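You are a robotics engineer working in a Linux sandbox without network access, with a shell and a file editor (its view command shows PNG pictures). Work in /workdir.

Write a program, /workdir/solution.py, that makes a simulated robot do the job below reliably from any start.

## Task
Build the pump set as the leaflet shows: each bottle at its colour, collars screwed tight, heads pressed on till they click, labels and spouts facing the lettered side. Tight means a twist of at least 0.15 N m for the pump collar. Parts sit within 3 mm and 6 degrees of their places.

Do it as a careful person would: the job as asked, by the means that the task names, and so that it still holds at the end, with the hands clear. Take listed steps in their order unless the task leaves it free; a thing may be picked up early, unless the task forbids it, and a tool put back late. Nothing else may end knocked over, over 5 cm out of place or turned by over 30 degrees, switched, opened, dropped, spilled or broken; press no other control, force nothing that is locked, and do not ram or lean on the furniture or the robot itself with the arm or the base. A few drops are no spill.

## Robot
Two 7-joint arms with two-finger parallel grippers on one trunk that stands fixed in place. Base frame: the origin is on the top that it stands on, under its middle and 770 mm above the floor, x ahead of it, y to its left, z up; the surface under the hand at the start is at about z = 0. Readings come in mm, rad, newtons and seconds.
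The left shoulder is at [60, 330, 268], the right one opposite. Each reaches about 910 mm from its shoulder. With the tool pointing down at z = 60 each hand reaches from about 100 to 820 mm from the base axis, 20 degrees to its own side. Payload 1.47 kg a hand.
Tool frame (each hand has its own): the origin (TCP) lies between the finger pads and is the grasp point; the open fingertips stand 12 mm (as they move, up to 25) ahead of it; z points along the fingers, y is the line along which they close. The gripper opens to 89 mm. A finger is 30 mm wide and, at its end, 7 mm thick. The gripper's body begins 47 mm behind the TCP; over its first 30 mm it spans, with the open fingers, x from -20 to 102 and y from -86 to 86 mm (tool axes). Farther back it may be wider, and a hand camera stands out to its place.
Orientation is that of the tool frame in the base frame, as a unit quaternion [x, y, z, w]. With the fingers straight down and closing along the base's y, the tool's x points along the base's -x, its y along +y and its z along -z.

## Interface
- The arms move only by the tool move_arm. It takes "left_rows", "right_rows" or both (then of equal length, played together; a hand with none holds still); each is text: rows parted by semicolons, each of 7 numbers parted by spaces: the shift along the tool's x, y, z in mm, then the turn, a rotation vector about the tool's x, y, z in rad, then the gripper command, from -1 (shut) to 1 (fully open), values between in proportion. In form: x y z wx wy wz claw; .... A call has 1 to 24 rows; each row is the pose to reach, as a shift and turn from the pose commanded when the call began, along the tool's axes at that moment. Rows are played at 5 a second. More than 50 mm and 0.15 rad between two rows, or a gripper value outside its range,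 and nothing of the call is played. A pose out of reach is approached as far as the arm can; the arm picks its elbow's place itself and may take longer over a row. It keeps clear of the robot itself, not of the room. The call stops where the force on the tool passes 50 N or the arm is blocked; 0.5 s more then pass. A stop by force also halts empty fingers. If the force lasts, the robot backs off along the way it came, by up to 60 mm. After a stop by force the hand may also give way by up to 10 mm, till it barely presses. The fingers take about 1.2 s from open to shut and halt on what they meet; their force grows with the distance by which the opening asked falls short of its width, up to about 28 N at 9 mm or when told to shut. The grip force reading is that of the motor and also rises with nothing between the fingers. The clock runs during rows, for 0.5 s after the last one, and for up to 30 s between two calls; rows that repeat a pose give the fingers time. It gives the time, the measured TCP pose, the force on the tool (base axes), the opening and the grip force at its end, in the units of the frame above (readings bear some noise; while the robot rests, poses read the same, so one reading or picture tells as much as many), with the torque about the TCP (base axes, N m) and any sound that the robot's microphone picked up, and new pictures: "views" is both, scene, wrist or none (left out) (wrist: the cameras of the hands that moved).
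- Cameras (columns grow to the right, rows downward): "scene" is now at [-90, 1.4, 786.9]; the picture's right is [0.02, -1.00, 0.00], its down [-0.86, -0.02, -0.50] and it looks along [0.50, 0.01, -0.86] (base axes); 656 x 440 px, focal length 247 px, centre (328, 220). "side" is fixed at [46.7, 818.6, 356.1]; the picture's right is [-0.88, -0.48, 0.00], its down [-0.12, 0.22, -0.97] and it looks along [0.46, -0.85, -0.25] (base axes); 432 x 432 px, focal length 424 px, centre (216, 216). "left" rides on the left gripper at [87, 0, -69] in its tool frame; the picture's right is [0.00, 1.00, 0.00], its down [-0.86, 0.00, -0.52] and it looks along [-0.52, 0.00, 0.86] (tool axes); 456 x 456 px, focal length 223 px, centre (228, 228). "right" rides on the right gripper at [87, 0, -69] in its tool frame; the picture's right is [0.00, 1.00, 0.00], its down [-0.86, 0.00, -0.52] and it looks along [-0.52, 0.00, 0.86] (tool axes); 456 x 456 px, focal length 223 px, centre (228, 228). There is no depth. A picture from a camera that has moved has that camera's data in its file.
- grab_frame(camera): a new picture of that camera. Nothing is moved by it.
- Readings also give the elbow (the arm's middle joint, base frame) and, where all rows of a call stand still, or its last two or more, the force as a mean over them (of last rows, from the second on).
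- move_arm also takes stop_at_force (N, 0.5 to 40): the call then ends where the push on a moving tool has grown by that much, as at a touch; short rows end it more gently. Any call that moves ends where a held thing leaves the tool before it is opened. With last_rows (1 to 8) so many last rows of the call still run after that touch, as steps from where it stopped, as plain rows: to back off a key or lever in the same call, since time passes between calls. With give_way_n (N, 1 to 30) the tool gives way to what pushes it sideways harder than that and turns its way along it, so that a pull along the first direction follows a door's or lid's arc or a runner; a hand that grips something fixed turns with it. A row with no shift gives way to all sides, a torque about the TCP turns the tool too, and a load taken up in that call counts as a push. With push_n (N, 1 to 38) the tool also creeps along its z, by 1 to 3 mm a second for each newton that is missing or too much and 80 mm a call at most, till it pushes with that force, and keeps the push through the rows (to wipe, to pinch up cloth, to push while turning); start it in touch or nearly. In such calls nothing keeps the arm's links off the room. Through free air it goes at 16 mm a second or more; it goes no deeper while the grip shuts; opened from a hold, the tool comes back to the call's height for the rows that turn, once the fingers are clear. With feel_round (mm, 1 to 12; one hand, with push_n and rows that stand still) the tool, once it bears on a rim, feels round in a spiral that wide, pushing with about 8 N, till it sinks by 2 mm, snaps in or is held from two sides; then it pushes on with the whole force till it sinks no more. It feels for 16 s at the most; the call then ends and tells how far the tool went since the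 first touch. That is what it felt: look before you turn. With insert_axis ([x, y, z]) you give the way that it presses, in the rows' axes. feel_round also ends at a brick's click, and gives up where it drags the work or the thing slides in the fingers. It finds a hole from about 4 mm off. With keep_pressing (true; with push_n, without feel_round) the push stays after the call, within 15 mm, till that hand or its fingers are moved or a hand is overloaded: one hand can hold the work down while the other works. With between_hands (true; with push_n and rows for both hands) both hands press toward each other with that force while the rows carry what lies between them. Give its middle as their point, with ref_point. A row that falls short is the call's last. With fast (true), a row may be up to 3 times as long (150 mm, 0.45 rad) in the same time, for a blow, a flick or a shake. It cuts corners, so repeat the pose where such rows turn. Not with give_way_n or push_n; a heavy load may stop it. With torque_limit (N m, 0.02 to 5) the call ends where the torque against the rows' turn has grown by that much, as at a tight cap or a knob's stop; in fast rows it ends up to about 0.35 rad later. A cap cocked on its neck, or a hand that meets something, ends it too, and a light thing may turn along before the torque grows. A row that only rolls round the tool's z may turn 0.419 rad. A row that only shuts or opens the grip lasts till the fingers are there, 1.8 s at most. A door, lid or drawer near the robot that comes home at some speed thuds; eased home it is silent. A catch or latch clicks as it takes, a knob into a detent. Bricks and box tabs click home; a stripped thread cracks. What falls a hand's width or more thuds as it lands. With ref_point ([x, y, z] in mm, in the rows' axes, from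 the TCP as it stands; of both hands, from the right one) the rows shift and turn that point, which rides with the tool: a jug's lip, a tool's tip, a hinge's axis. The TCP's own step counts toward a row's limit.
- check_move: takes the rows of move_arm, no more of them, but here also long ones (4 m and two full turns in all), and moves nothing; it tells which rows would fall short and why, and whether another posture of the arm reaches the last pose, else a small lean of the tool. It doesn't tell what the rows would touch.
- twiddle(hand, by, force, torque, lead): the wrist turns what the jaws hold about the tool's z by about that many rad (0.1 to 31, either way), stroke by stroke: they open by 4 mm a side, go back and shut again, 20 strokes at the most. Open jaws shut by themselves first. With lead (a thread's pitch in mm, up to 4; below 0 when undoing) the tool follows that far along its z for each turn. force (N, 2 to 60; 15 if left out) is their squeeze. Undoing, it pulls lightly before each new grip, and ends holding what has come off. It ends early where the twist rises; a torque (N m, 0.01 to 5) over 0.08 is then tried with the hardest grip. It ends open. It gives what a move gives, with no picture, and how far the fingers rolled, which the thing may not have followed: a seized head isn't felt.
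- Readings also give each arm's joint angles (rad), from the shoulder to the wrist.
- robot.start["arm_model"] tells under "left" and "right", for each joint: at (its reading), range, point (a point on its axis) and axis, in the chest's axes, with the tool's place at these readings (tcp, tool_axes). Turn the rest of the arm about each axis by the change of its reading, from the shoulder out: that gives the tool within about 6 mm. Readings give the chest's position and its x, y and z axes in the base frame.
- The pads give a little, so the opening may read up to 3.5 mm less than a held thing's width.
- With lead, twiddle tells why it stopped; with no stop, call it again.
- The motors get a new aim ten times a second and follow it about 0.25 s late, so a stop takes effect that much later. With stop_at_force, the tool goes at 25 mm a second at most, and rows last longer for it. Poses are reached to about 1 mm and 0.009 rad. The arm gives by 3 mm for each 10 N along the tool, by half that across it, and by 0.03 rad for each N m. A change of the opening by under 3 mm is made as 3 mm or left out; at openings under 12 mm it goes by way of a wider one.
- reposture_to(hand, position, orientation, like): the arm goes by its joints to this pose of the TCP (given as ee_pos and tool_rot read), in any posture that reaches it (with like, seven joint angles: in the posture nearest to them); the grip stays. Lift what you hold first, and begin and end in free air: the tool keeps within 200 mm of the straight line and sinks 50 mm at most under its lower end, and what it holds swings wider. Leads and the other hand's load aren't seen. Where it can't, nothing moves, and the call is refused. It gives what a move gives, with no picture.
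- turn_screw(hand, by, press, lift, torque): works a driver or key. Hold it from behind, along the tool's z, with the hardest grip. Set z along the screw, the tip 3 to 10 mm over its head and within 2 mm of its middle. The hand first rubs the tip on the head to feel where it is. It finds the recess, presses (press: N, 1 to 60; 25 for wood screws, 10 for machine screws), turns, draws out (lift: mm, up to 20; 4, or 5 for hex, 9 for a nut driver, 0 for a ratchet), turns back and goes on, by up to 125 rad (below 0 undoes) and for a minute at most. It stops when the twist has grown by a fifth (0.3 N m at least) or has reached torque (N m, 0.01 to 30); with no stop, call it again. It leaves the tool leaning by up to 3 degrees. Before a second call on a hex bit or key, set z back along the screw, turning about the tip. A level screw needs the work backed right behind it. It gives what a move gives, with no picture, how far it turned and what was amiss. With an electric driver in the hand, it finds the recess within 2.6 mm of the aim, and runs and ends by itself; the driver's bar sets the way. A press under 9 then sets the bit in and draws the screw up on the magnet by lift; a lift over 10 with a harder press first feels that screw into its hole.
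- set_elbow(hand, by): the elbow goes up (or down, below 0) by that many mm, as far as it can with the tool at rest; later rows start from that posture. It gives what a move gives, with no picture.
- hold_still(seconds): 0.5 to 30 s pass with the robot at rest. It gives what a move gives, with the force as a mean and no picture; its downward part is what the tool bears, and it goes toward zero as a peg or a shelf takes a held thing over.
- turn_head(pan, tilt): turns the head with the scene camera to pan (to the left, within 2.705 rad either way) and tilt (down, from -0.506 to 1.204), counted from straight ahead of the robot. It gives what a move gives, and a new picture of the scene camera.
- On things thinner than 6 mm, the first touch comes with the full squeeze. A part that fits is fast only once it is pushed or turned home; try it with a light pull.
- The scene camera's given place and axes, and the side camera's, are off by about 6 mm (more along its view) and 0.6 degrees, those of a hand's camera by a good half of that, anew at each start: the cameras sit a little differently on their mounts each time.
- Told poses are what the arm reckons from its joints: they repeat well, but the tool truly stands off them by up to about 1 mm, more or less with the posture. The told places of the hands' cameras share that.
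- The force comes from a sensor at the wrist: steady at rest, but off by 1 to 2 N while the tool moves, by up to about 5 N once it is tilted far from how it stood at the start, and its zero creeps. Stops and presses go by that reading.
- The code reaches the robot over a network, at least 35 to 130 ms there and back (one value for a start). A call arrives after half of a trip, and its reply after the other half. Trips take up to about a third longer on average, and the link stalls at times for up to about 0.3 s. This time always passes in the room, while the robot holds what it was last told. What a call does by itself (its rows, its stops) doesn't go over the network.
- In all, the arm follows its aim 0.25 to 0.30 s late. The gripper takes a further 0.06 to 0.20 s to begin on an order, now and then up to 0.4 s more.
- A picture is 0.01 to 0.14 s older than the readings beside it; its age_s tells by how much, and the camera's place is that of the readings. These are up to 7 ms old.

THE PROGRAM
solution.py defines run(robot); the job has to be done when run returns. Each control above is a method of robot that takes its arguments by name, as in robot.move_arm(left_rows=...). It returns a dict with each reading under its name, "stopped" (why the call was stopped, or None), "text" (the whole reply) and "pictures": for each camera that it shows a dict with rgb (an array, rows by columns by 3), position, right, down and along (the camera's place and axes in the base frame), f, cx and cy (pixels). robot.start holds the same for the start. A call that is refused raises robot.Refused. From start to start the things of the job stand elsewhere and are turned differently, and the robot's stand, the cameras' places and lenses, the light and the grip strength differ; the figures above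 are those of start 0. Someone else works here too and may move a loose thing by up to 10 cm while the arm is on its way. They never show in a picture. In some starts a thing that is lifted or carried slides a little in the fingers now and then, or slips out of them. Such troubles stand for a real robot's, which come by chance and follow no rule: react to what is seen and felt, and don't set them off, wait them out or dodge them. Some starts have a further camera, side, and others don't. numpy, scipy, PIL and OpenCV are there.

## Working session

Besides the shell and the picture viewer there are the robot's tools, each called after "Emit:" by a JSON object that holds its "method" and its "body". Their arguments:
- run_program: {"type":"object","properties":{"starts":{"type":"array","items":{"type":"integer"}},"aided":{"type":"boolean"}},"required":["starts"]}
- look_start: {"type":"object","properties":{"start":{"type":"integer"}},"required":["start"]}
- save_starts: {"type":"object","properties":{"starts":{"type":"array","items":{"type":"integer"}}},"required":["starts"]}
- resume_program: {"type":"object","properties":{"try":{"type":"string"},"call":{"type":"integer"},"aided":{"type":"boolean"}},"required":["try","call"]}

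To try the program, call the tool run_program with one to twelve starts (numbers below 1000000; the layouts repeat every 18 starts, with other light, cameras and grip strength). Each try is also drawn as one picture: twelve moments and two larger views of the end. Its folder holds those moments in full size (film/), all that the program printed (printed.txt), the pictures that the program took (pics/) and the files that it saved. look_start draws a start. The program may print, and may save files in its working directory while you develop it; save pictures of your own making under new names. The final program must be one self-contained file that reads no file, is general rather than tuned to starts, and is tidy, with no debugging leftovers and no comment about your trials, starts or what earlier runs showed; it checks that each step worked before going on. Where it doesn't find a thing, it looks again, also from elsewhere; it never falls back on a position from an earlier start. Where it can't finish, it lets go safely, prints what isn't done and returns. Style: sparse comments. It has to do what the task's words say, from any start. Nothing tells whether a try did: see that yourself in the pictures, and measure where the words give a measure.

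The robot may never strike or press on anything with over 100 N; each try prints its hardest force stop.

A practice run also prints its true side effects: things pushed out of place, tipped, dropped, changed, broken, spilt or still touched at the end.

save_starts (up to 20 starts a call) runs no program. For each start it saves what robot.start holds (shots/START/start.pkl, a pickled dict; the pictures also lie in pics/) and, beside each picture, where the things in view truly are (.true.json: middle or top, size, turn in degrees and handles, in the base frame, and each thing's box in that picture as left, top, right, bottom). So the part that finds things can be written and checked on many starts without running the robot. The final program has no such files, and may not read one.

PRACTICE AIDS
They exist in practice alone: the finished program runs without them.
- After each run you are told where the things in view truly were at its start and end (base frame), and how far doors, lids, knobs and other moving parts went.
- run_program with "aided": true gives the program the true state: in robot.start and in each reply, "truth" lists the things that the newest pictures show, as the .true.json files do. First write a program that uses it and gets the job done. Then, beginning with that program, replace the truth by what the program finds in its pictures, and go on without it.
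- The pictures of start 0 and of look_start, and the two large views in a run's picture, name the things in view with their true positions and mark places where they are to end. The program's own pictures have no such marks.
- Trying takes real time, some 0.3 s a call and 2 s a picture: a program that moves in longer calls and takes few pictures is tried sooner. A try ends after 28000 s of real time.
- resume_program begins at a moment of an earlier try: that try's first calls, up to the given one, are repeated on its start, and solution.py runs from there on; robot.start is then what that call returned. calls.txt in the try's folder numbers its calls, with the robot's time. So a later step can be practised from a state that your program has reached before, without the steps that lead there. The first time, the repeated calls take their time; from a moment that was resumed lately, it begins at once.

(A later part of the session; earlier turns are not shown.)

```bash
cd /workdir; cat src/50_arm.py src/60_world.py
```

```text
# ---------------------------------------------------------------- arms

CRUISE = 200.0


def clicked(reply):
    return any(line.startswith("heard") and ("snap" in line or "click" in line) for line in reply["text"].splitlines())


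class Setback(Exception):
    """A step that did not work out; it may be tried again."""


class Surprise(Setback):
    """Something isn't where it was thought to be; the table has to be looked over again."""


def turn_between(A, B):
    """The rotation vectors that turn each A into its B."""
    sine = np.cross(A, B, axis=1).sum(2) / 2
    size = np.maximum(np.linalg.norm(sine, axis=1), 1e-9)
    return sine * (np.arctan2(size, ((A * B).sum((1, 2)) - 1) / 2) / size)[:, None]


class Chain:
    """An arm's kinematics, for many postures at once."""

    def __init__(self, model, chest):
        self.at, (self.low, self.high) = np.array(model["at"]), np.array(model["range"]).T
        self.points, self.axes = np.array(model["point"]) + chest, unit(model["axis"])
        self.tool = frame(np.array(model["tcp"]) + chest, model["tool_axes"][2], model["tool_axes"][0])
        self.skew = [np.cross(np.eye(3), axis) for axis in self.axes]

    def forward(self, q):
        T = np.tile(np.eye(4), (len(q), 1, 1))
        points, axes = np.zeros((2, len(q), 7, 3))
        for i, K in enumerate(self.skew):
            points[:, i] = T[:, :3, :3] @ self.points[i] + T[:, :3, 3]
            axes[:, i] = T[:, :3, :3] @ self.axes[i]
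            a = (q[:, i] - self.at[i])[:, None, None]
            T[:, :3, :3] = T[:, :3, :3] @ (np.eye(3) + np.sin(a) * K + (1 - np.cos(a)) * (K @ K))
            T[:, :3, 3] = points[:, i] - T[:, :3, :3] @ self.points[i]
        return points, axes, T @ self.tool

    def solve(self, q, goal, rounds, tidy=0.0):
        """Postures near q that reach the goals, and by how much they miss. tidy lifts the elbow and eases the joints."""
        for left in range(rounds, -1, -1):
            points, axes, T = self.forward(q)
            turn = turn_between(T[:, :3, :3], goal[:, :3, :3])
            miss = np.hstack([(goal[:, :3, 3] - T[:, :3, 3]) / 300, turn])
            if not left:
                return q, 300 * np.linalg.norm(miss, axis=1)
            J = np.concatenate([np.cross(axes, T[:, None, :3, 3] - points) / 300, axes], 2)
            wish = np.zeros_like(q)
            if tidy and left > 4:
                wish[:, :3] = np.cross(axes[:, :3], points[:, 3:4] - points[:, :3])[..., 2] / 400
                wish[:, 2] -= 0.25 * q[:, 2]
                wish += 1.5 * (np.maximum(self.low + 0.5 - q, 0) - np.maximum(q - self.high + 0.5, 0))
                wish *= tidy
            rest = miss - (wish[:, None] @ J)[:, 0]
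            step = wish + (J @ np.linalg.solve(J.transpose(0, 2, 1) @ J + 1e-3 * np.eye(6), rest[..., None]))[..., 0]
            step /= np.maximum(np.abs(step).max(1, keepdims=True) / 0.4, 1)
            q = np.clip(q + step, self.low + 0.02, self.high - 0.02)

    def margin(self, q):
        return np.minimum(q - self.low, self.high - q).min(-1)


@functools.lru_cache(None)
def hand_skin(width):
    backs = finger_backs(width)
    return np.vstack([skin(finger_pads(width) + backs[::3], 4), skin(backs[1::3] + backs[2::3] + PALM + LENS, 10)])


def nearest(solids, X, within):
    """The distance from each point to the nearest of the solids, up to a limit."""
    flat = X.reshape(-1, 3)
    room, (x, y, z) = np.full(len(flat), float(within)), np.ascontiguousarray(flat.T)
    for pieces, T in solids:
        for piece in pieces:
            if piece.facing is None:
                corners = apply(T, piece.points)
                low, high = corners.min(0) - within, corners.max(0) + within
                near = np.flatnonzero((z < high[2]) & (y > low[1]) & (y < high[1]) & (x > low[0]) & (x < high[0]))
                room[near] = np.minimum(room[near], piece.distance(apply(inv(T), flat[near])))
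    return room.reshape(X.shape[:-1])


def upright(at, yaw):
    """The tool pointing down, with its camera toward yaw."""
    return pose(at, yaw * EZ) @ DOWN


def above(T, load=()):
    """The pose raised till wrist, hand and load are higher than all that stands on the table."""
    X = np.vstack([lathe((22, 26), (90, -50), (65, -270), n=12), box((106,), (-16, 16), (-64, -100)), *load])
    return shift(z=max(CRUISE - apply(T, X)[:, 2].min(), 0)) @ T


class Arm:
    def __init__(self, robot, name, state):
        self.robot, self.name, self.state = robot, name, state
        self.chain = Chain(state["arm_model"][name], np.array(state["chest position"], float))
        self.side = 1 if name == "left" else -1
        self.mount = Mount(CAMERA)
        self.opening, self.load, self.other = OPEN, None, None
        self.aim = self.T  # the commanded pose, which rows count from
        self.home = upright((200, 475 * self.side, 370), 0)
        seeds = np.array([(self.side * self.chain.axes[0, 2] * 0.85, -0.3, 0, 2.2, 0, 1.2, j7) for j7 in (-2, 0, 2)])
        q, miss = self.chain.solve(seeds, np.array([self.home] * 3), 45, tidy=0.5)
        self.rest = q[np.argmin(miss + np.abs(q[:, 6]))]

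    @property
    def T(self):
        return pose(self.state[self.name + "_ee_pos"], Rotation.from_quat(self.state[self.name + "_tool_rot"]).as_rotvec())

    @property
    def q(self):
        return np.array(self.state[self.name + "_joint angles"], float)

    @property
    def width(self):
        return float(self.state[self.name + "_grip_width"])

    @property
    def aside(self):
        return gap(self.T, self.home) < 20

    @property
    def carried(self):
        return () if self.load is None else apply(self.load.T, self.load.kind.corners)

    def call(self, control, goal=None, **arguments):
        reply = getattr(self.robot, control)(**arguments)
        self.state.update(reply)
        short = goal is None or reply["stopped"] or "out of reach" in reply["text"] or gap(goal, self.T) > 15
        self.aim = self.T if short else goal
        if self.load and self.width < 4:
            name, self.load = self.load.kind.name, None
            raise Surprise("the %s slipped from the fingers" % name)
        return reply

    def look(self):
        picture = self.robot.grab_frame(camera=self.name)["pictures"][self.name]
        carrier = frame(picture["position"], picture["along"], picture["right"]) @ inv(CAMERA)
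        carrier[:3, 3] = self.T[:3, 3]
        view = View(picture, self.mount, carrier, self.width)
        if self.load:
            view.cover(self.load.kind.pieces, carrier @ self.load.T, 4)
        return view

    def balls(self, q, width, load=()):
        """Spheres that enclose the arm (the first 11), the hand and what it holds."""
        points, _, T = self.chain.forward(q)
        chain = [(0, 3, t, r) for t, r in ((0.3, 72), (0.55, 70), (0.8, 70), (1, 80))]
        chain += [(3, 4, t, r) for t, r in ((0.22, 70), (0.42, 58), (0.62, 52), (0.82, 55), (1, 62))]
        chain += [(4, 6, 0.5, 56), (4, 6, 1, 46)]
        arm = np.stack([points[:, a] * (1 - t) + points[:, b] * t for a, b, t, _ in chain], 1)
        y, knee = width / 2 + 5, np.interp(width, (0, 89), (44, 72))
        hand = [(88, 0, -82, 25), (55, 0, -112, 14), (-42, 0, -100, 28)]
        for s in (-1, 1):
            hand += [(0, 18 * s, -120, 42), (0, 20 * s, -72, 36), (0, knee * s, -55, 20),
                     (0, y * s, reach(width) - 14, 18), (0, (y + 6) * s, reach(width) - 40, 20)]
        hand = np.array(hand + [(*point, 5) for point in load], float)
        centres = np.concatenate([arm, hand[:, :3] @ T[:, :3, :3].transpose(0, 2, 1) + T[:, None, :3, 3]], 1)
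        return centres, np.array([c[3] for c in chain] + list(hand[:, 3]), float)

    def room(self, q, solids, width, beside, load=(), aloft=False):
        """The room in each posture to the things, the feet and the other arm; aloft, the hand's room counts too."""
        centres, radii = self.balls(q, width, load)
        count = len(radii) if aloft else 11
        room = (nearest(solids, centres[:, 1:count], 140) - radii[1:count]).min(1)
        if aloft:
            room = np.minimum(room, (centres[:, 4:, 2] - radii[4:]).min(1) - CRUISE + 30)
        for arm, first, margin in ((self, 7, 0), (self.other, 0, 78)):
            offset = centres[:, first:] - arm.chain.points[0]
            offset[..., 2] = np.maximum(offset[..., 2], 0)
            bulge = np.interp(centres[:, first:, 2], (130, 220), (48, 62)) + margin
            room = np.minimum(room, (np.linalg.norm(offset, axis=2) - bulge - radii[first:]).min(1))
        theirs, sizes = self.other.balls(beside[None], self.other.width)
        sizes[:4] += 50
        apart = np.linalg.norm(centres[:, :count, None] - theirs, axis=3) - radii[:count, None] - sizes
        return np.minimum(room, apart.min((1, 2)))

    def postures(self, paths, solids, width, load=(), roll=(0, 0), beside=None):
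        """For each path of tool poses: the cost of the best posture that can follow it, and that posture above its start.

        roll is how far the tool must be free to turn about its z at the path's end; beside is the
        other arm's posture, if it isn't to be put aside.
        """
        if beside is None:
            beside = self.other.q if self.other.aside else self.other.rest
        paths = np.array([[above(path[0], load), *path] for path in paths])
        chain, shoulder = self.chain, self.chain.points[0]
        seeds = np.array([(0, -0.3, 0, 2.2, j5, j6, j7) for j7 in (-2, 0, 2)
                          for j5, j6 in ((0, 1.2), (1.4, 1), (-1.4, 1), (2.6, -1), (-2.6, -1))], float)
        goals = np.repeat(paths[:, -1], len(seeds), 0)
        q = np.tile(seeds, (len(paths), 1))
        way = goals[:, :3, 3] - 200 * goals[:, :3, 2] - shoulder
        q[:, 0] = np.arctan2(way[:, 1], way[:, 0]) * chain.axes[0, 2]
        q, miss = chain.solve(q, goals, 45, tidy=0.5)
        alive = np.flatnonzero(miss < 1)
        costs, starts = np.full(len(goals), np.inf), q.copy()
        if len(alive):
            q = q[alive]
            _, axes, T = chain.forward(q)
            sense = (axes[:, 6] * T[:, :3, 2]).sum(1)
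            margin = np.min([chain.margin(q + np.outer(sense * r, np.eye(7)[6])) for r in roll], 0)
            room, worst, bend = self.room(q, solids, width, beside), np.zeros(len(q)), q[:, 3]
            for k in range(paths.shape[1] - 1, 0, -1):
                for part in (0.34, 0.67, 1):
                    goal = np.array([blend(path[k], path[k - 1], part) for path in paths])[alive // len(seeds)]
                    q, miss = chain.solve(q, goal, 5)
                    margin, worst, bend = np.minimum(margin, chain.margin(q)), np.maximum(worst, miss), np.minimum(bend, q[:, 3])
                room = np.minimum(room, self.room(q, solids, width, beside, load, aloft=k == 1))
            elbow = chain.forward(q)[0][:, 3, 2]
            cost = (0.12 * np.abs(q - self.q).max(1) + 5 * np.maximum(0.4 - margin, 0) + np.maximum(25 - room, 0) / 15
                    + np.maximum(540 - elbow, 0) / 100 + 1.0 * (np.abs(q[:, 4]) > 2) + 0.2 * np.abs(q[:, 2])
                    + 4 * np.maximum(1.3 - bend, 0))
            costs[alive] = np.where((worst < 1.5) & (margin > 0.1) & (room > 2) & (bend > 0.75), cost, np.inf)
            starts[alive] = q
        best = costs.reshape(len(paths), -1).argmin(1) + len(seeds) * np.arange(len(paths))
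        return costs[best], starts[best]

    def route(self, goal, solids):
        """Postures to pass on the way to the goal, high over the table."""
        start, chain = self.q, self.chain
        room = functools.partial(self.room, solids=solids, width=self.width, beside=self.other.q, load=self.carried, aloft=True)
        ends = room(np.array([start, goal]))

        def lack(stops):
            q = np.vstack([np.linspace(a, b, int(np.abs(a - b).max() / 0.05) + 2) for a, b in zip(stops, stops[1:])])
            need = np.minimum(ends[0] + 40 * np.abs(q - start).max(1), ends[1] + 40 * np.abs(q - goal).max(1))
            return (np.minimum(need - 3, 20) - room(q)).max()

        def raised(q, level):
            T = chain.forward(q[None])[2][0]
            return chain.solve(q[None], (shift(z=max(level - T[2, 3], 0)) @ T)[None], 12)[0][0]

        def routes():
            random = np.random.default_rng(0)
            middle = (start + goal) / 2
            yield [start, goal]
            for level in (280, 340, 400):
                yield [start, raised(middle, level), goal]
                yield [start, raised(start, level), raised(middle, level), raised(goal, level), goal]
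            for _ in range(200):
                level = random.uniform(250, 420)
                aside = np.clip(middle + random.normal(0, random.uniform(0.2, 0.9), 7), chain.low + 0.2, chain.high - 0.2)
                yield [start, raised(start, level), raised(aside, level), raised(goal, level), goal]

        least, best = np.inf, None
        for stops in routes():
            least, best = min((least, best), (lack(stops), stops), key=lambda pair: pair[0])
            if least <= 0:
                break
        if least > 18:
            raise Setback("no free way for the %s arm" % self.name)
        for k in range(len(best) - 2, 0, -1):
            if lack(best[:k] + best[k + 1:]) <= max(least, 0):
                del best[k]
        return best[1:]

    def travel(self, goal, solids):
        """Rises, then swings to a posture."""
        high = above(self.T, self.carried)
        if gap(high, self.T) > 5:
            self.move(high)
        if np.abs(goal - self.q).max() > 0.01:
            for stop in self.route(goal, solids):
                self.swing(stop)

    def repose(self, goal):
        T = self.chain.forward(goal[None])[2][0]
        return self.call("reposture_to", T, hand=self.name, position=T[:3, 3].tolist(), like=goal.tolist(),
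                         orientation=Rotation.from_matrix(T[:3, :3]).as_quat().tolist())["stopped"]

    def swing(self, goal):
        """Goes by the joints to a posture: in halves where the whole would bow too far or is refused, a small rest by rows."""
        start = self.q
        way = self.chain.forward(np.linspace(start, goal, 15))[2]
        at = way[:, :3, 3]
        bow = np.linalg.norm(at - np.linspace(at[0], at[-1], 15), axis=1).max()
        if bow < 170 and at[:, 2].min() > min(at[0, 2], at[-1, 2]) - 40:
            with contextlib.suppress(self.robot.Refused):
                if self.repose(goal) and gap(self.T, way[-1]) > 10:
                    with contextlib.suppress(self.robot.Refused):
                        self.repose(start)
                    raise Setback("the %s arm met something on its way" % self.name)
                return
        if np.abs(goal - start).max() > 0.4:
            self.swing((start + goal) / 2)
            self.swing(goal)
        else:
            self.move(way[-1])
            if gap(self.T, way[-1]) > 10 or np.abs(goal - self.q).max() > 0.4:
                raise Setback("the %s arm can't go its way" % self.name)

    def play(self, rows, goal=None, **options):
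        claw = np.clip(self.opening / 44.5 - 1, -1, 1) if self.opening < OPEN else 1
        text = ";".join(" ".join("%.4f" % v for v in (*row, claw)) for row in rows)
        return self.call("move_arm", goal, **{self.name + "_rows": text}, **options)

    def move(self, *goals, step=45.0, opening=None, **options):
        """Goes along straight lines through the poses; the reply tells how it ended."""
        if opening is not None:
            self.opening = opening
        poses = [self.aim]
        for goal in goals:
            last = poses[-1]
            n = max(1, int(np.ceil(max(gap(last, goal) / step, norm(rotvec(inv(last) @ goal)) / 0.14))))
            poses += [blend(last, goal, (i + 1) / n) for i in range(n)]
        for first in range(1, len(poses), 24):
            some = poses[first:first + 24]
            rows = [inv(poses[first - 1]) @ T for T in some]
            reply = self.play([(*row[:3, 3], *rotvec(row)) for row in rows], some[-1], **options)
            if reply["stopped"]:
                break
        return reply

    def reach(self, goal, **options):
        self.move(goal, **options)
        if gap(self.T, goal) > 4:
            raise Setback("the %s hand doesn't get where it should" % self.name)

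    def grip(self, opening):
        self.move(self.aim, opening=opening)
        return self.width

    def roll(self, sense, step, **options):
        """Turns the tool about its z as far as the wrist allows; returns why it was stopped, if it was."""
        _, axes, T = self.chain.forward(self.q[None])
        onward = sense * np.dot(axes[0, 6], T[0, :3, 2]) > 0
        free = self.chain.high[6] - self.q[6] if onward else self.q[6] - self.chain.low[6]
        rows = [(0, 0, 0, 0, 0, sense * step * (i + 1)) for i in range(min(int((free - 0.3) / step), 22))]
        return self.play(rows, **options)["stopped"] if rows else None


# ---------------------------------------------------------------- what is where

class Part:
    """A loose part. T is its pose in the base frame or, while it is held, in the tool's."""

    def __init__(self, kind, T, views, sure):
        self.kind, self.T, self.views, self.sure = kind, T, views, sure
        self.grasp, self.origin, self.tries = None, T, 0

    @property
    def centre(self):
        return apply(self.T, self.kind.middle)

    def follow_in_hand(self, view):
        """Finds how the part sits in the fingers by now."""
        kind, taken = self.kind, inv(self.grasp.T)
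        pieces = PUMP[:2] + PUMP_TOP if kind is PUMPS else kind.pieces
        screens = [(finger_pads(view.width) + finger_backs(view.width) + PALM, np.eye(4))]
        flat, crooked = (0.7, 0.2, 1, 0.006, 0.03, 0.04 if kind is HEADS else 0.006), (1.5, 1, 1.5, 0.08, 0.08, 0.08)

        def fit(T, slack, *rounds):
            for spans in rounds:
                body = refine([Body(pieces, T, slack, self.grasp.pinch, True, screens)], [view], spans)
                T = body.T
            moved = min(np.linalg.norm(apply(T - before, kind.corners), axis=1).max() for before in (self.T, taken))
            body.merit = body.support - 0.09 * moved / np.sqrt(body.count + 1) - 0.1 * (slack is crooked)
            return body

        fits = [fit(T, flat, (3, 2, 1, 0)) for T in (self.T, taken)]
        if max(body.support for body in fits) < 0.88:
            pinch = apply(self.T, self.grasp.pinch)
            fits += [fit(pose(pinch + (x, 0, z), turn * EY) @ pose(-pinch) @ self.T, flat, (6, 4, 3), (2, 1, 0))
                     for x in (0, -5, 5) for z in (0, 6, -5) for turn in (0, -0.15, 0.15)]
            fits += [fit(body.T, crooked, (4, 3, 2, 1, 0)) for body in sorted(fits, key=lambda body: -body.merit)[:3]]
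        best = max(fits, key=lambda body: body.merit)
        if best.support > 0.35:
            self.T = best.T


def level(kind, T):
    """Stands a nearly upright part straight."""
    if tilt(T) > 0.1:
        return T
    return pose(apply(T, kind.middle), heading(T) * EZ) @ pose(-kind.middle)


class World:
    def __init__(self):
        self.caddy = self.rack = self.leaflet = None
        self.fence = -400.0
        self.loose, self.stacks, self.tight = [], [[], [], []], [False] * 3

    def seat(self, kind, k):
        sunk = THREAD * (kind is COLLARS and self.tight[k])
        return self.caddy @ shift(PITCH * (k - 1), 0, kind.level - sunk)

    def seated(self, but=None):
        return [(kind.pieces, self.seat(kind, k)) for k, stack in enumerate(self.stacks) for kind in stack if (kind, k) != but]

    def fixtures(self):
        return [(MAST + FEET, np.eye(4)), (LEAFLET, self.leaflet), (RACK[1:2], self.rack @ shift(z=-2))]

    def screens(self, but=None):
        """What may hide a part from a camera."""
        return (self.fixtures() + [(CADDY[:1], self.caddy)] + self.seated(but)
                + [(part.kind.pieces, part.T) for part in self.loose if part is not but and part.kind in BOTTLES])

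    def solids(self, but=None):
        """What the arms have to keep clear of. The sides of the table aren't looked over, so they count as full."""
        sides = [Piece(box((100, 700), (-1000, self.fence - away), (0, high))) for away, high in ((0, 310), (170, 450))]
        solids = [(MAST + BOUNDS + sides, np.eye(4))]
        if self.leaflet is None:
            return solids + [([Piece(box((430, 900), (-480, 700), (0, 275)))], np.eye(4))]
        return (solids + [(LEAFLET, self.leaflet), (RACK, self.rack), (CADDY, self.caddy)] + self.seated(but)
                + [(part.kind.pieces, part.T) for part in self.loose if part is not but])

    def find_fixtures(self, views):
        filled = [(colour, 0.3, pad(PITCH * (k - 1) + np.array([-17, 17]), (-17, 17), 100))
                  for k, colour in enumerate(COLOURS) if self.stacks[k]]
        score, caddy = spot(views, CADDY_PROBES + filled, angles(60), 4)
        other, rack = spot(views, RACK_PROBES, angles(60), 6)
        if min(score, other) < 0.6:
            raise Surprise("the caddy or the rack isn't in sight")
        self.caddy, self.rack = caddy, rack
        if self.leaflet is None:
            self.fence = rack[1, 3] - 230
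        self.leaflet = spot(views, LEAFLET_PROBES, np.radians(np.arange(-130, -49, 4)), 8)[1]

    def track_caddy(self, views, spans=(6, 4, 2, 0)):
        fit = refine([Body(CADDY, self.caddy, (3, 3, 0.2, 0.001, 0.001, 0.03), screens=self.fixtures() + self.seated())], views, spans)
        if fit.support < 0.5:
            raise Surprise("the caddy has moved")
        self.caddy = fit.T

    def find_parts(self, views, held):
        """Makes a new list of the loose parts."""
        self.rack = refine([Body(RACK_FACES, self.rack, (10, 10, 0.5, 0.001, 0.001, 0.1), screens=self.fixtures())],
                           [view for view in views if view.eye[2] > 350], (10, 6, 4, 2, 0)).T
        self.loose = []
        for x in (-PUMP_PITCH, 0, PUMP_PITCH):
            T = self.rack @ shift(x, SHELF_Y, SHELF_TOP)
            near = best_views(views, T[:3, 3], 20)
            fit = refine([Body(PUMP[2:], T, (3, 3, 0.3, 0.003, 0.003, 0))], near, (5, 3, 2, 0))
            if fit.support > 0.45:
                self.loose.append(Part(PUMPS, fit.T, near, True))
        for kind in BOTTLES + [PUMPS, COLLARS, HEADS]:
            if self.missing(kind, held):
                self.loose += self.search(kind, self.missing(kind, held), views)

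    def missing(self, kind, held):
        known = [part.kind for part in self.loose + held] + sum(self.stacks, [])
        return max((1 if kind in BOTTLES else 3) - known.count(kind), 0)

    def search(self, kind, count, views):
        screens, large = self.screens(), kind.length > 100
        turns = kind.turns(24 if large else 12, [4])
        scores, places = sweep(views, kind.probes, turns, *FLOOR, 5 if kind in BOTTLES else 3, screens)
        scores[:, nearest(screens, np.dstack([places, np.full(places.shape[:2], 30)]), 9) < 6] = -9
        found = []
        for score, T in peaks(scores, places, turns, count + 2, 60 if large else 28):
            if score > 0.25 and sum(fit.support > 0.7 for _, fit, _ in found) < count:
                centre = apply(T, kind.middle)
                near = best_views(views, centre, 0.4 * kind.length)
                if len(near) > 1:
                    fits = identify(kind, near, centre, screens)
                    taken = [part.centre for part in self.loose] + [apply(fit.T, kind.middle) for _, fit, _ in found]
                    if fits[0].merit + score > 1.1 and all(norm(apply(fits[0].T, kind.middle) - other) > 15 for other in taken):
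                        found.append((fits[0].merit + 0.5 * score, fits[0], near))
        found.sort(key=lambda entry: -entry[0])
        return [Part(kind, level(kind, fit.T), views if kind in BOTTLES else near, fit.support > 0.65 and tilt(fit.T) < 0.1)
                for _, fit, near in found[:count]]

    def track(self, part, views, spans):
        """Follows a loose part in new pictures."""
        kind, lean = part.kind, 0.004 if tilt(part.T) < 0.02 else 0.02
        fit = refine([Body(kind.pieces, part.T, (2, 2, 0.4, lean, lean, 0.05), kind.middle, screens=self.screens(part))], views, spans)
        if fit.count > 15:
            if fit.support < 0.45:
                raise Surprise("the %s has moved" % kind.name)
            part.T = fit.T

    def on_seat(self, kind, k, views, rises=(0,), slack=(0.7, 0.7, 2, 0.005, 0.005, 0.1)):
        """Fits a part at or over its place on a bottle."""
        pieces = PUMP_TOP if kind is PUMPS else kind.pieces
        screens = [(CADDY[:1], self.caddy)] + self.seated((kind, k))
        fits = [refine([Body(pieces, shift(z=rise) @ self.seat(kind, k), slack, kind.middle, screens=screens)],
                       views, (3, 2, 1, 0)) for rise in rises]
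        return max(fits, key=lambda fit: fit.support)

    def near_seat(self, kind, k, views):
        return self.on_seat(kind, k, views, (0, 5, 12, 28), (3, 3, 4, 0.1, 0.1, 0.2))

    def search_seat(self, kind, k, views):
        """Adds a part that has come to lie at its place to the loose ones."""
        fit = self.near_seat(kind, k, views)
        if fit.support > 0.55:
            self.loose.append(Part(kind, fit.T, views, True))
```

```bash
cd /workdir; sed -n 1,260p src/70_job.py
```

```text
# ---------------------------------------------------------------- the job

# Where each hand looks the table over from: x, y and the bearing of its camera in degrees.
LOOKOUTS = {"left": [(380, 90, -20), (270, 190, -140), (440, 340, 0), (330, 400, 100)],
            "right": [(320, -340, -100), (440, -280, 0), (260, -120, 140), (380, -20, 20)]}
BACK = shift(z=-45)
HOPS = np.vstack([ring(1, 0, 6)[[0, 3, 1, 4, 2, 5]], ring(2, 0, 12)[np.arange(12) * 5 % 12]])
Way = collections.namedtuple("Way", "cost index arm posture")


def lean(tool):
    return np.pi - tilt(tool)


def offers(kind, giver, opening):
    """The grasps from the top that another hand, at that pose in the part's frame, leaves room for; with costs, the best first."""
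    hand, found = [(finger_pads(opening) + finger_backs(opening) + PALM + LENS, giver)], []
    for grasp in kind.grasps:
        if grasp.use is TAKE:
            room = nearest(hand, np.vstack([apply(grasp.T @ shift(z=z), hand_skin(grasp.opening)) for z in (0, -30)]), 10).min()
            if room > 2.5:
                found.append((grasp.cost + np.interp(room, (2.5, 5, 10), (3, 1, 0)), grasp))
    return sorted(found, key=lambda offer: offer[0])


class Job:
    def __init__(self, robot):
        self.robot, state = robot, dict(robot.start)
        self.arms = left, right = Arm(robot, "left", state), Arm(robot, "right", state)
        left.other, right.other = right, left
        self.world = World()
        self.surveys, self.stale, self.calibrated = 0, True, set()
        self.failed = []

    # ------------------------------------------------------------ getting there

    def ways(self, arms, paths, costs, width, but=None, load=(), count=10, **options):
        """The paths of the tool that are free and within reach, the best first."""
        solids, X = self.world.solids(but), hand_skin(width)
        around = solids + [(FEET + TABLE, np.eye(4))]
        costs = np.array(costs, float) + [lean(path[-1]) for path in paths]
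        for k, path in enumerate(paths):
            if lean(path[-1]) > 0.85 or nearest(around, apply(path[-1], X), 2).min() < 1.0:
                costs[k] = np.inf
                continue
            passed = [shift(z=z) @ path[-1] for z in (8, 40)] + [blend(path[0], path[-1], 0.5), path[0], shift(z=60) @ path[0]]
            room = nearest(around, np.vstack([apply(T, X[::2]) for T in passed]), 12).min()
            costs[k] += np.inf if room < 2 else np.interp(room, (2, 5, 10), (4, 1.5, 0))
        found = []
        for arm in arms:
            own = costs + [2.0 * sum(name == arm.name and gap(T, path[-1]) < 8 and norm(rotvec(inv(T) @ path[-1])) < 0.5
                                     for name, T in self.failed) for path in paths]
            own += 0.4 * (not arm.other.aside) + max(-arm.side * paths[0][-1][1, 3], 0) / 400
            order = [k for k in np.argsort(own) if own[k] < np.inf]
            if norm(paths[0][-1][:2, 3] - arm.chain.points[0, :2]) < 820:
                for first in range(0, min(len(order), 3 * count), count):
                    some = order[first:first + count]
                    extra, postures = arm.postures([paths[k] for k in some], solids, width, load, **options)
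                    found += [Way(own[k] + c, k, arm, q) for k, c, q in zip(some, extra, postures) if c < np.inf]
                    if extra.min() < 2:
                        break
        return sorted(found, key=lambda way: way.cost)

    def park(self, arm):
        if not arm.aside:
            arm.travel(arm.rest, self.world.solids())

    def go(self, way):
        self.park(way.arm.other)
        way.arm.travel(way.posture, self.world.solids())

    def peek(self, arms, target, bearing, out, up):
        """A picture of a point, taken from about that bearing; none if no hand can get there."""
        options = [(turn, rise) for turn in (0, -0.45, 0.45, -0.9, 0.9) for rise in (0, 50, 100)]
        paths = [[upright(target + apply(spin(bearing + turn), (out, 0, up + rise)), bearing + turn)] for turn, rise in options]
        costs = [1.5 * abs(turn) + rise / 50 for turn, rise in options]
        for arm in arms:
            width = arm.load.grasp.width if arm.load else arm.opening
            for way in self.ways([arm], paths, costs, width, load=arm.carried, count=5)[:1]:
                with contextlib.suppress(Setback):
                    self.go(way)
                    arm.move(paths[way.index][0])
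                    return [arm.look()]
        return []

    def nearest_first(self, point):
        """The free arms, the one that is handier for a point first."""
        return sorted((arm for arm in self.arms if not arm.load), key=lambda arm: 150 * arm.aside - arm.side * point[1])

    def circle(self, arms, target, up):
        away = target - arms[0].chain.points[0]
        return [view for turn in (-1.6, 0, 1.6) for view in self.peek(arms, target, np.arctan2(away[1], away[0]) + turn, 0, up)]

    # ------------------------------------------------------------ looking

    def survey(self):
        """Looks the table over, each time from other places, and finds what is on it."""
        world, views = self.world, []
        aside = (0, 0, 0) if not self.surveys else np.random.default_rng(self.surveys).uniform(-1, 1, 3) * (40, 40, 0.5)
        self.surveys += 1
        for arm in self.arms:
            own = []
            if not arm.load and arm.opening < OPEN:
                arm.grip(OPEN)
            for x, y, bearing in LOOKOUTS[arm.name]:
                own += self.peek([arm], np.array([x + aside[0], y + aside[1], 0]), np.radians(bearing) + aside[2], 0, 330)
            if own:
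                balance(own)
            views += own
        world.find_fixtures(views)
        for arm in self.arms:
            if arm not in self.calibrated:
                views += self.calibrate(arm, views)
        world.track_caddy(views, (10, 6, 4, 2, 0))
        held = [arm.load for arm in self.arms if arm.load]
        world.find_parts(views, held)
        for k, stack in enumerate(world.stacks):
            for kind in [BOTTLES[k], PUMPS, COLLARS, HEADS][len(stack):][:1]:
                if world.missing(kind, held):
                    centre = apply(world.seat(kind, k), kind.middle)
                    world.search_seat(kind, k, self.circle(self.nearest_first(centre) or self.arms, centre, 110))
        self.stale = False

    def calibrate(self, arm, views):
        world = self.world
        away = world.caddy[:3, 3] - arm.chain.points[0]
        near = [view for turn in (-2.1, 0, 2.1)
                for view in self.peek([arm], world.caddy[:3, 3], np.arctan2(away[1], away[0]) + turn, 0, 150)]
        fit = len(near) > 1 and calibrate(near, [view for view in views if view.mount is arm.mount], world.caddy)
        if not fit or fit.support < 0.75:
            arm.mount.T = arm.mount.told.copy()
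            raise Surprise("the caddy isn't where it was seen")
        world.caddy = fit.T
        self.calibrated.add(arm)
        return near

    def examine(self, part):
        """Makes sure how a loose part lies, and which face of a bottle has the label."""
        world, kind = self.world, part.kind
        arms, screens = self.nearest_first(part.centre), world.screens(part)
        if not part.sure:
            close = self.circle(arms, part.centre, 0.5 * kind.length + 70)
            views = (close + best_views(part.views, part.centre, 0.4 * kind.length))[:5]
            fit = len(views) > 1 and identify(kind, views, part.centre, screens)[0]
            if not fit or fit.support < 0.5:
                raise Surprise("the %s isn't where it was seen" % kind.name)
            part.T, part.views, part.sure = level(kind, fit.T), close + part.views, True
        if kind in BOTTLES:
            part.T, margin = face_label(kind.tint, part.T, part.views, screens)
            for side in (1, -1, 1):
                if margin < 0.2:
                    facing = -part.T[:3, 1] if abs(part.T[2, 1]) < 0.7 else side * part.T[:3, 0]
                    part.views = part.views + self.peek(arms, part.centre, np.arctan2(facing[1], facing[0]), 90, 110)
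                    part.T, margin = face_label(kind.tint, part.T, part.views, screens)

    def check_load(self, arm):
        """Makes sure how the part sits in the fingers; returns the picture."""
        part, view = arm.load, arm.look()
        if abs(arm.width - part.grasp.width) > 5:
            self.put_down(arm)
            raise Surprise("the %s has turned in the fingers" % part.kind.name)
        part.follow_in_hand(view)
        return view

    # ------------------------------------------------------------ fetching

    def ways_in(self, arm, kind, k, grasp, tool):
        """The ways to a part's place with the tool at that pose in the part's frame, and the part's turn for each."""
        seat, turns = self.world.seat(kind, k), [spin(a) for a in angles(12 if kind.round else 1)]
        paths = [[shift(z=kind.entry + 10) @ seat @ turn @ tool, seat @ turn @ tool] for turn in turns]
        across = [0.5 * kind.round * abs((turn @ tool)[0, 0]) for turn in turns]
        ways = self.ways([arm], paths, across, grasp.opening, load=apply(inv(tool), kind.corners), count=6)
        return [(way, turns[way.index]) for way in ways]

    def plan(self, part, k):
        """The best way to take a part, so that one hand or the other can bring it to its place."""
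        kind, screens = part.kind, self.world.screens(part)
        best, onward = (np.inf, None, None), {}
        for use in (TAKE, GIVE, CLEAR):
            grasps = [grasp for grasp in kind.grasps if grasp.use is use and grasp.cost < best[0] and lean(part.T @ grasp.T) < 0.85
                      and nearest([(kind.pieces, inv(grasp.T))], hand_skin(grasp.opening), 2).min() > 1]
            if not grasps:
                continue
            paths = [[part.T @ grasp.T @ BACK, part.T @ grasp.T] for grasp in grasps]
            costs = [grasp.cost + 2 * (not in_sight(screens, (path[0] @ CAMERA)[:3, 3], apply(part.T, [grasp.pinch]))[0])
                     for grasp, path in zip(grasps, paths)]
            load = apply(inv(grasps[0].T), kind.corners) if use is TAKE else ()
            for way in self.ways(self.arms, paths, costs, grasps[0].opening, part, load):
                grasp, cost = grasps[way.index], way.cost
                if use is TAKE and cost + 0.3 < best[0]:
                    key = way.arm, (round(grasp.T[2, 0], 2), grasp.cost) if kind.round else way.index
                    if key not in onward:
                        onward[key] = min([w.cost for w, _ in self.ways_in(way.arm, kind, k, grasp, grasp.T)] + [np.inf])
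                    cost += onward[key]
                elif use is GIVE and cost + 0.3 < best[0]:
                    cost += min([extra for extra, _ in offers(kind, grasp.T, grasp.opening)] + [np.inf])
                if cost + 0.3 < best[0]:
                    best = cost, way, grasp
        return best[1:]

    def fetch(self, kind, k):
        """Picks up a part of this kind; returns the arm that holds it."""
        parts = sorted((part for part in self.world.loose if part.kind is kind),
                       key=lambda part: (sum(gap(T, part.T) < 60 for _, T in self.failed), not part.sure, tilt(part.T) > 0.1))
        for part in [part for part in parts if gap(part.T, self.world.seat(kind, k)) < 40] or parts:
            self.examine(part)
            way, grasp = self.plan(part, k)
            if way:
                self.failed.append((way.arm.name, part.T @ grasp.T))
                self.pick(part, way, grasp)
                self.failed.pop()
                return way.arm
        raise Surprise("no %s is %s" % (kind.name, "within reach" if parts else "in sight"))

    def pick(self, part, way, grasp):
        arm, world = way.arm, self.world
        self.go(way)
        world.track(part, [arm.look()], (5, 3, 2, 0))
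        arm.reach(part.T @ grasp.T @ BACK, opening=grasp.opening)
        world.track(part, [arm.look()], (4, 3, 2, 1, 0))
        goal = part.T @ grasp.T
        arm.move(goal @ shift(z=-28), step=10)
        arm.move(goal, step=6, stop_at_force=6)
        if gap(arm.T, goal) > 3 or abs(arm.grip(0) - grasp.width) > 4:
            self.let_go(arm, grasp)
            raise Surprise("the %s wasn't taken" % part.kind.name)
        world.loose.remove(part)
        part.origin, part.grasp, part.T, arm.load = part.T, grasp, inv(grasp.T), part
        arm.move(shift(z=20) @ arm.aim, step=7)

    def let_go(self, arm, grasp):
        arm.load = None
        arm.grip(grasp.opening)
        arm.move(arm.aim @ shift(z=-15), arm.aim @ BACK, step=12)

    def hand_over(self, giver, k):
        """Passes a part that is held by its lower end to the other hand; returns that hand."""
        part, taker, solids = giver.load, giver.other, self.world.solids()
        kind, standoff = part.kind, shift(z=-70)
        meetings = [frame((330, 0, 320), (np.sin(swing), taker.side * np.cos(swing), rise), EX) @ spin(a) @ pose(-part.grasp.pinch)
                    for swing in (0, -0.6) for rise in (0, 0.9) for a in angles(8)]
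        giving, postures = giver.postures([[M @ inv(part.T)] for M in meetings], solids, giver.width, giver.carried)
        meetings = [(giving[i], meetings[i], postures[i]) for i in np.argsort(giving)[:14] if giving[i] < np.inf]
        best = np.inf, None, None
        for cost, grasp in offers(kind, inv(part.T), part.grasp.opening)[:10] if meetings else ():
            if cost + 2 < best[0]:
                cost += min([way.cost for way, _ in self.ways_in(taker, kind, k, grasp, grasp.T)] + [np.inf])
            if cost + 2 < best[0]:
                taking, _ = taker.postures([[M @ grasp.T @ standoff, M @ grasp.T] for _, M, _ in meetings], solids, grasp.opening,
                                           beside=giver.rest)
                best = min([best] + [(cost + c + own, grasp, q) for (c, _, q), own in zip(meetings, taking)], key=lambda entry: entry[0])
        cost, grasp, posture = best
        if cost == np.inf:
            self.put_down(giver)
            raise Setback("the %s can't be passed on" % kind.name)
        self.go(Way(cost, 0, giver, posture))
        self.check_load(giver)
        goal = giver.T @ part.T @ grasp.T
```

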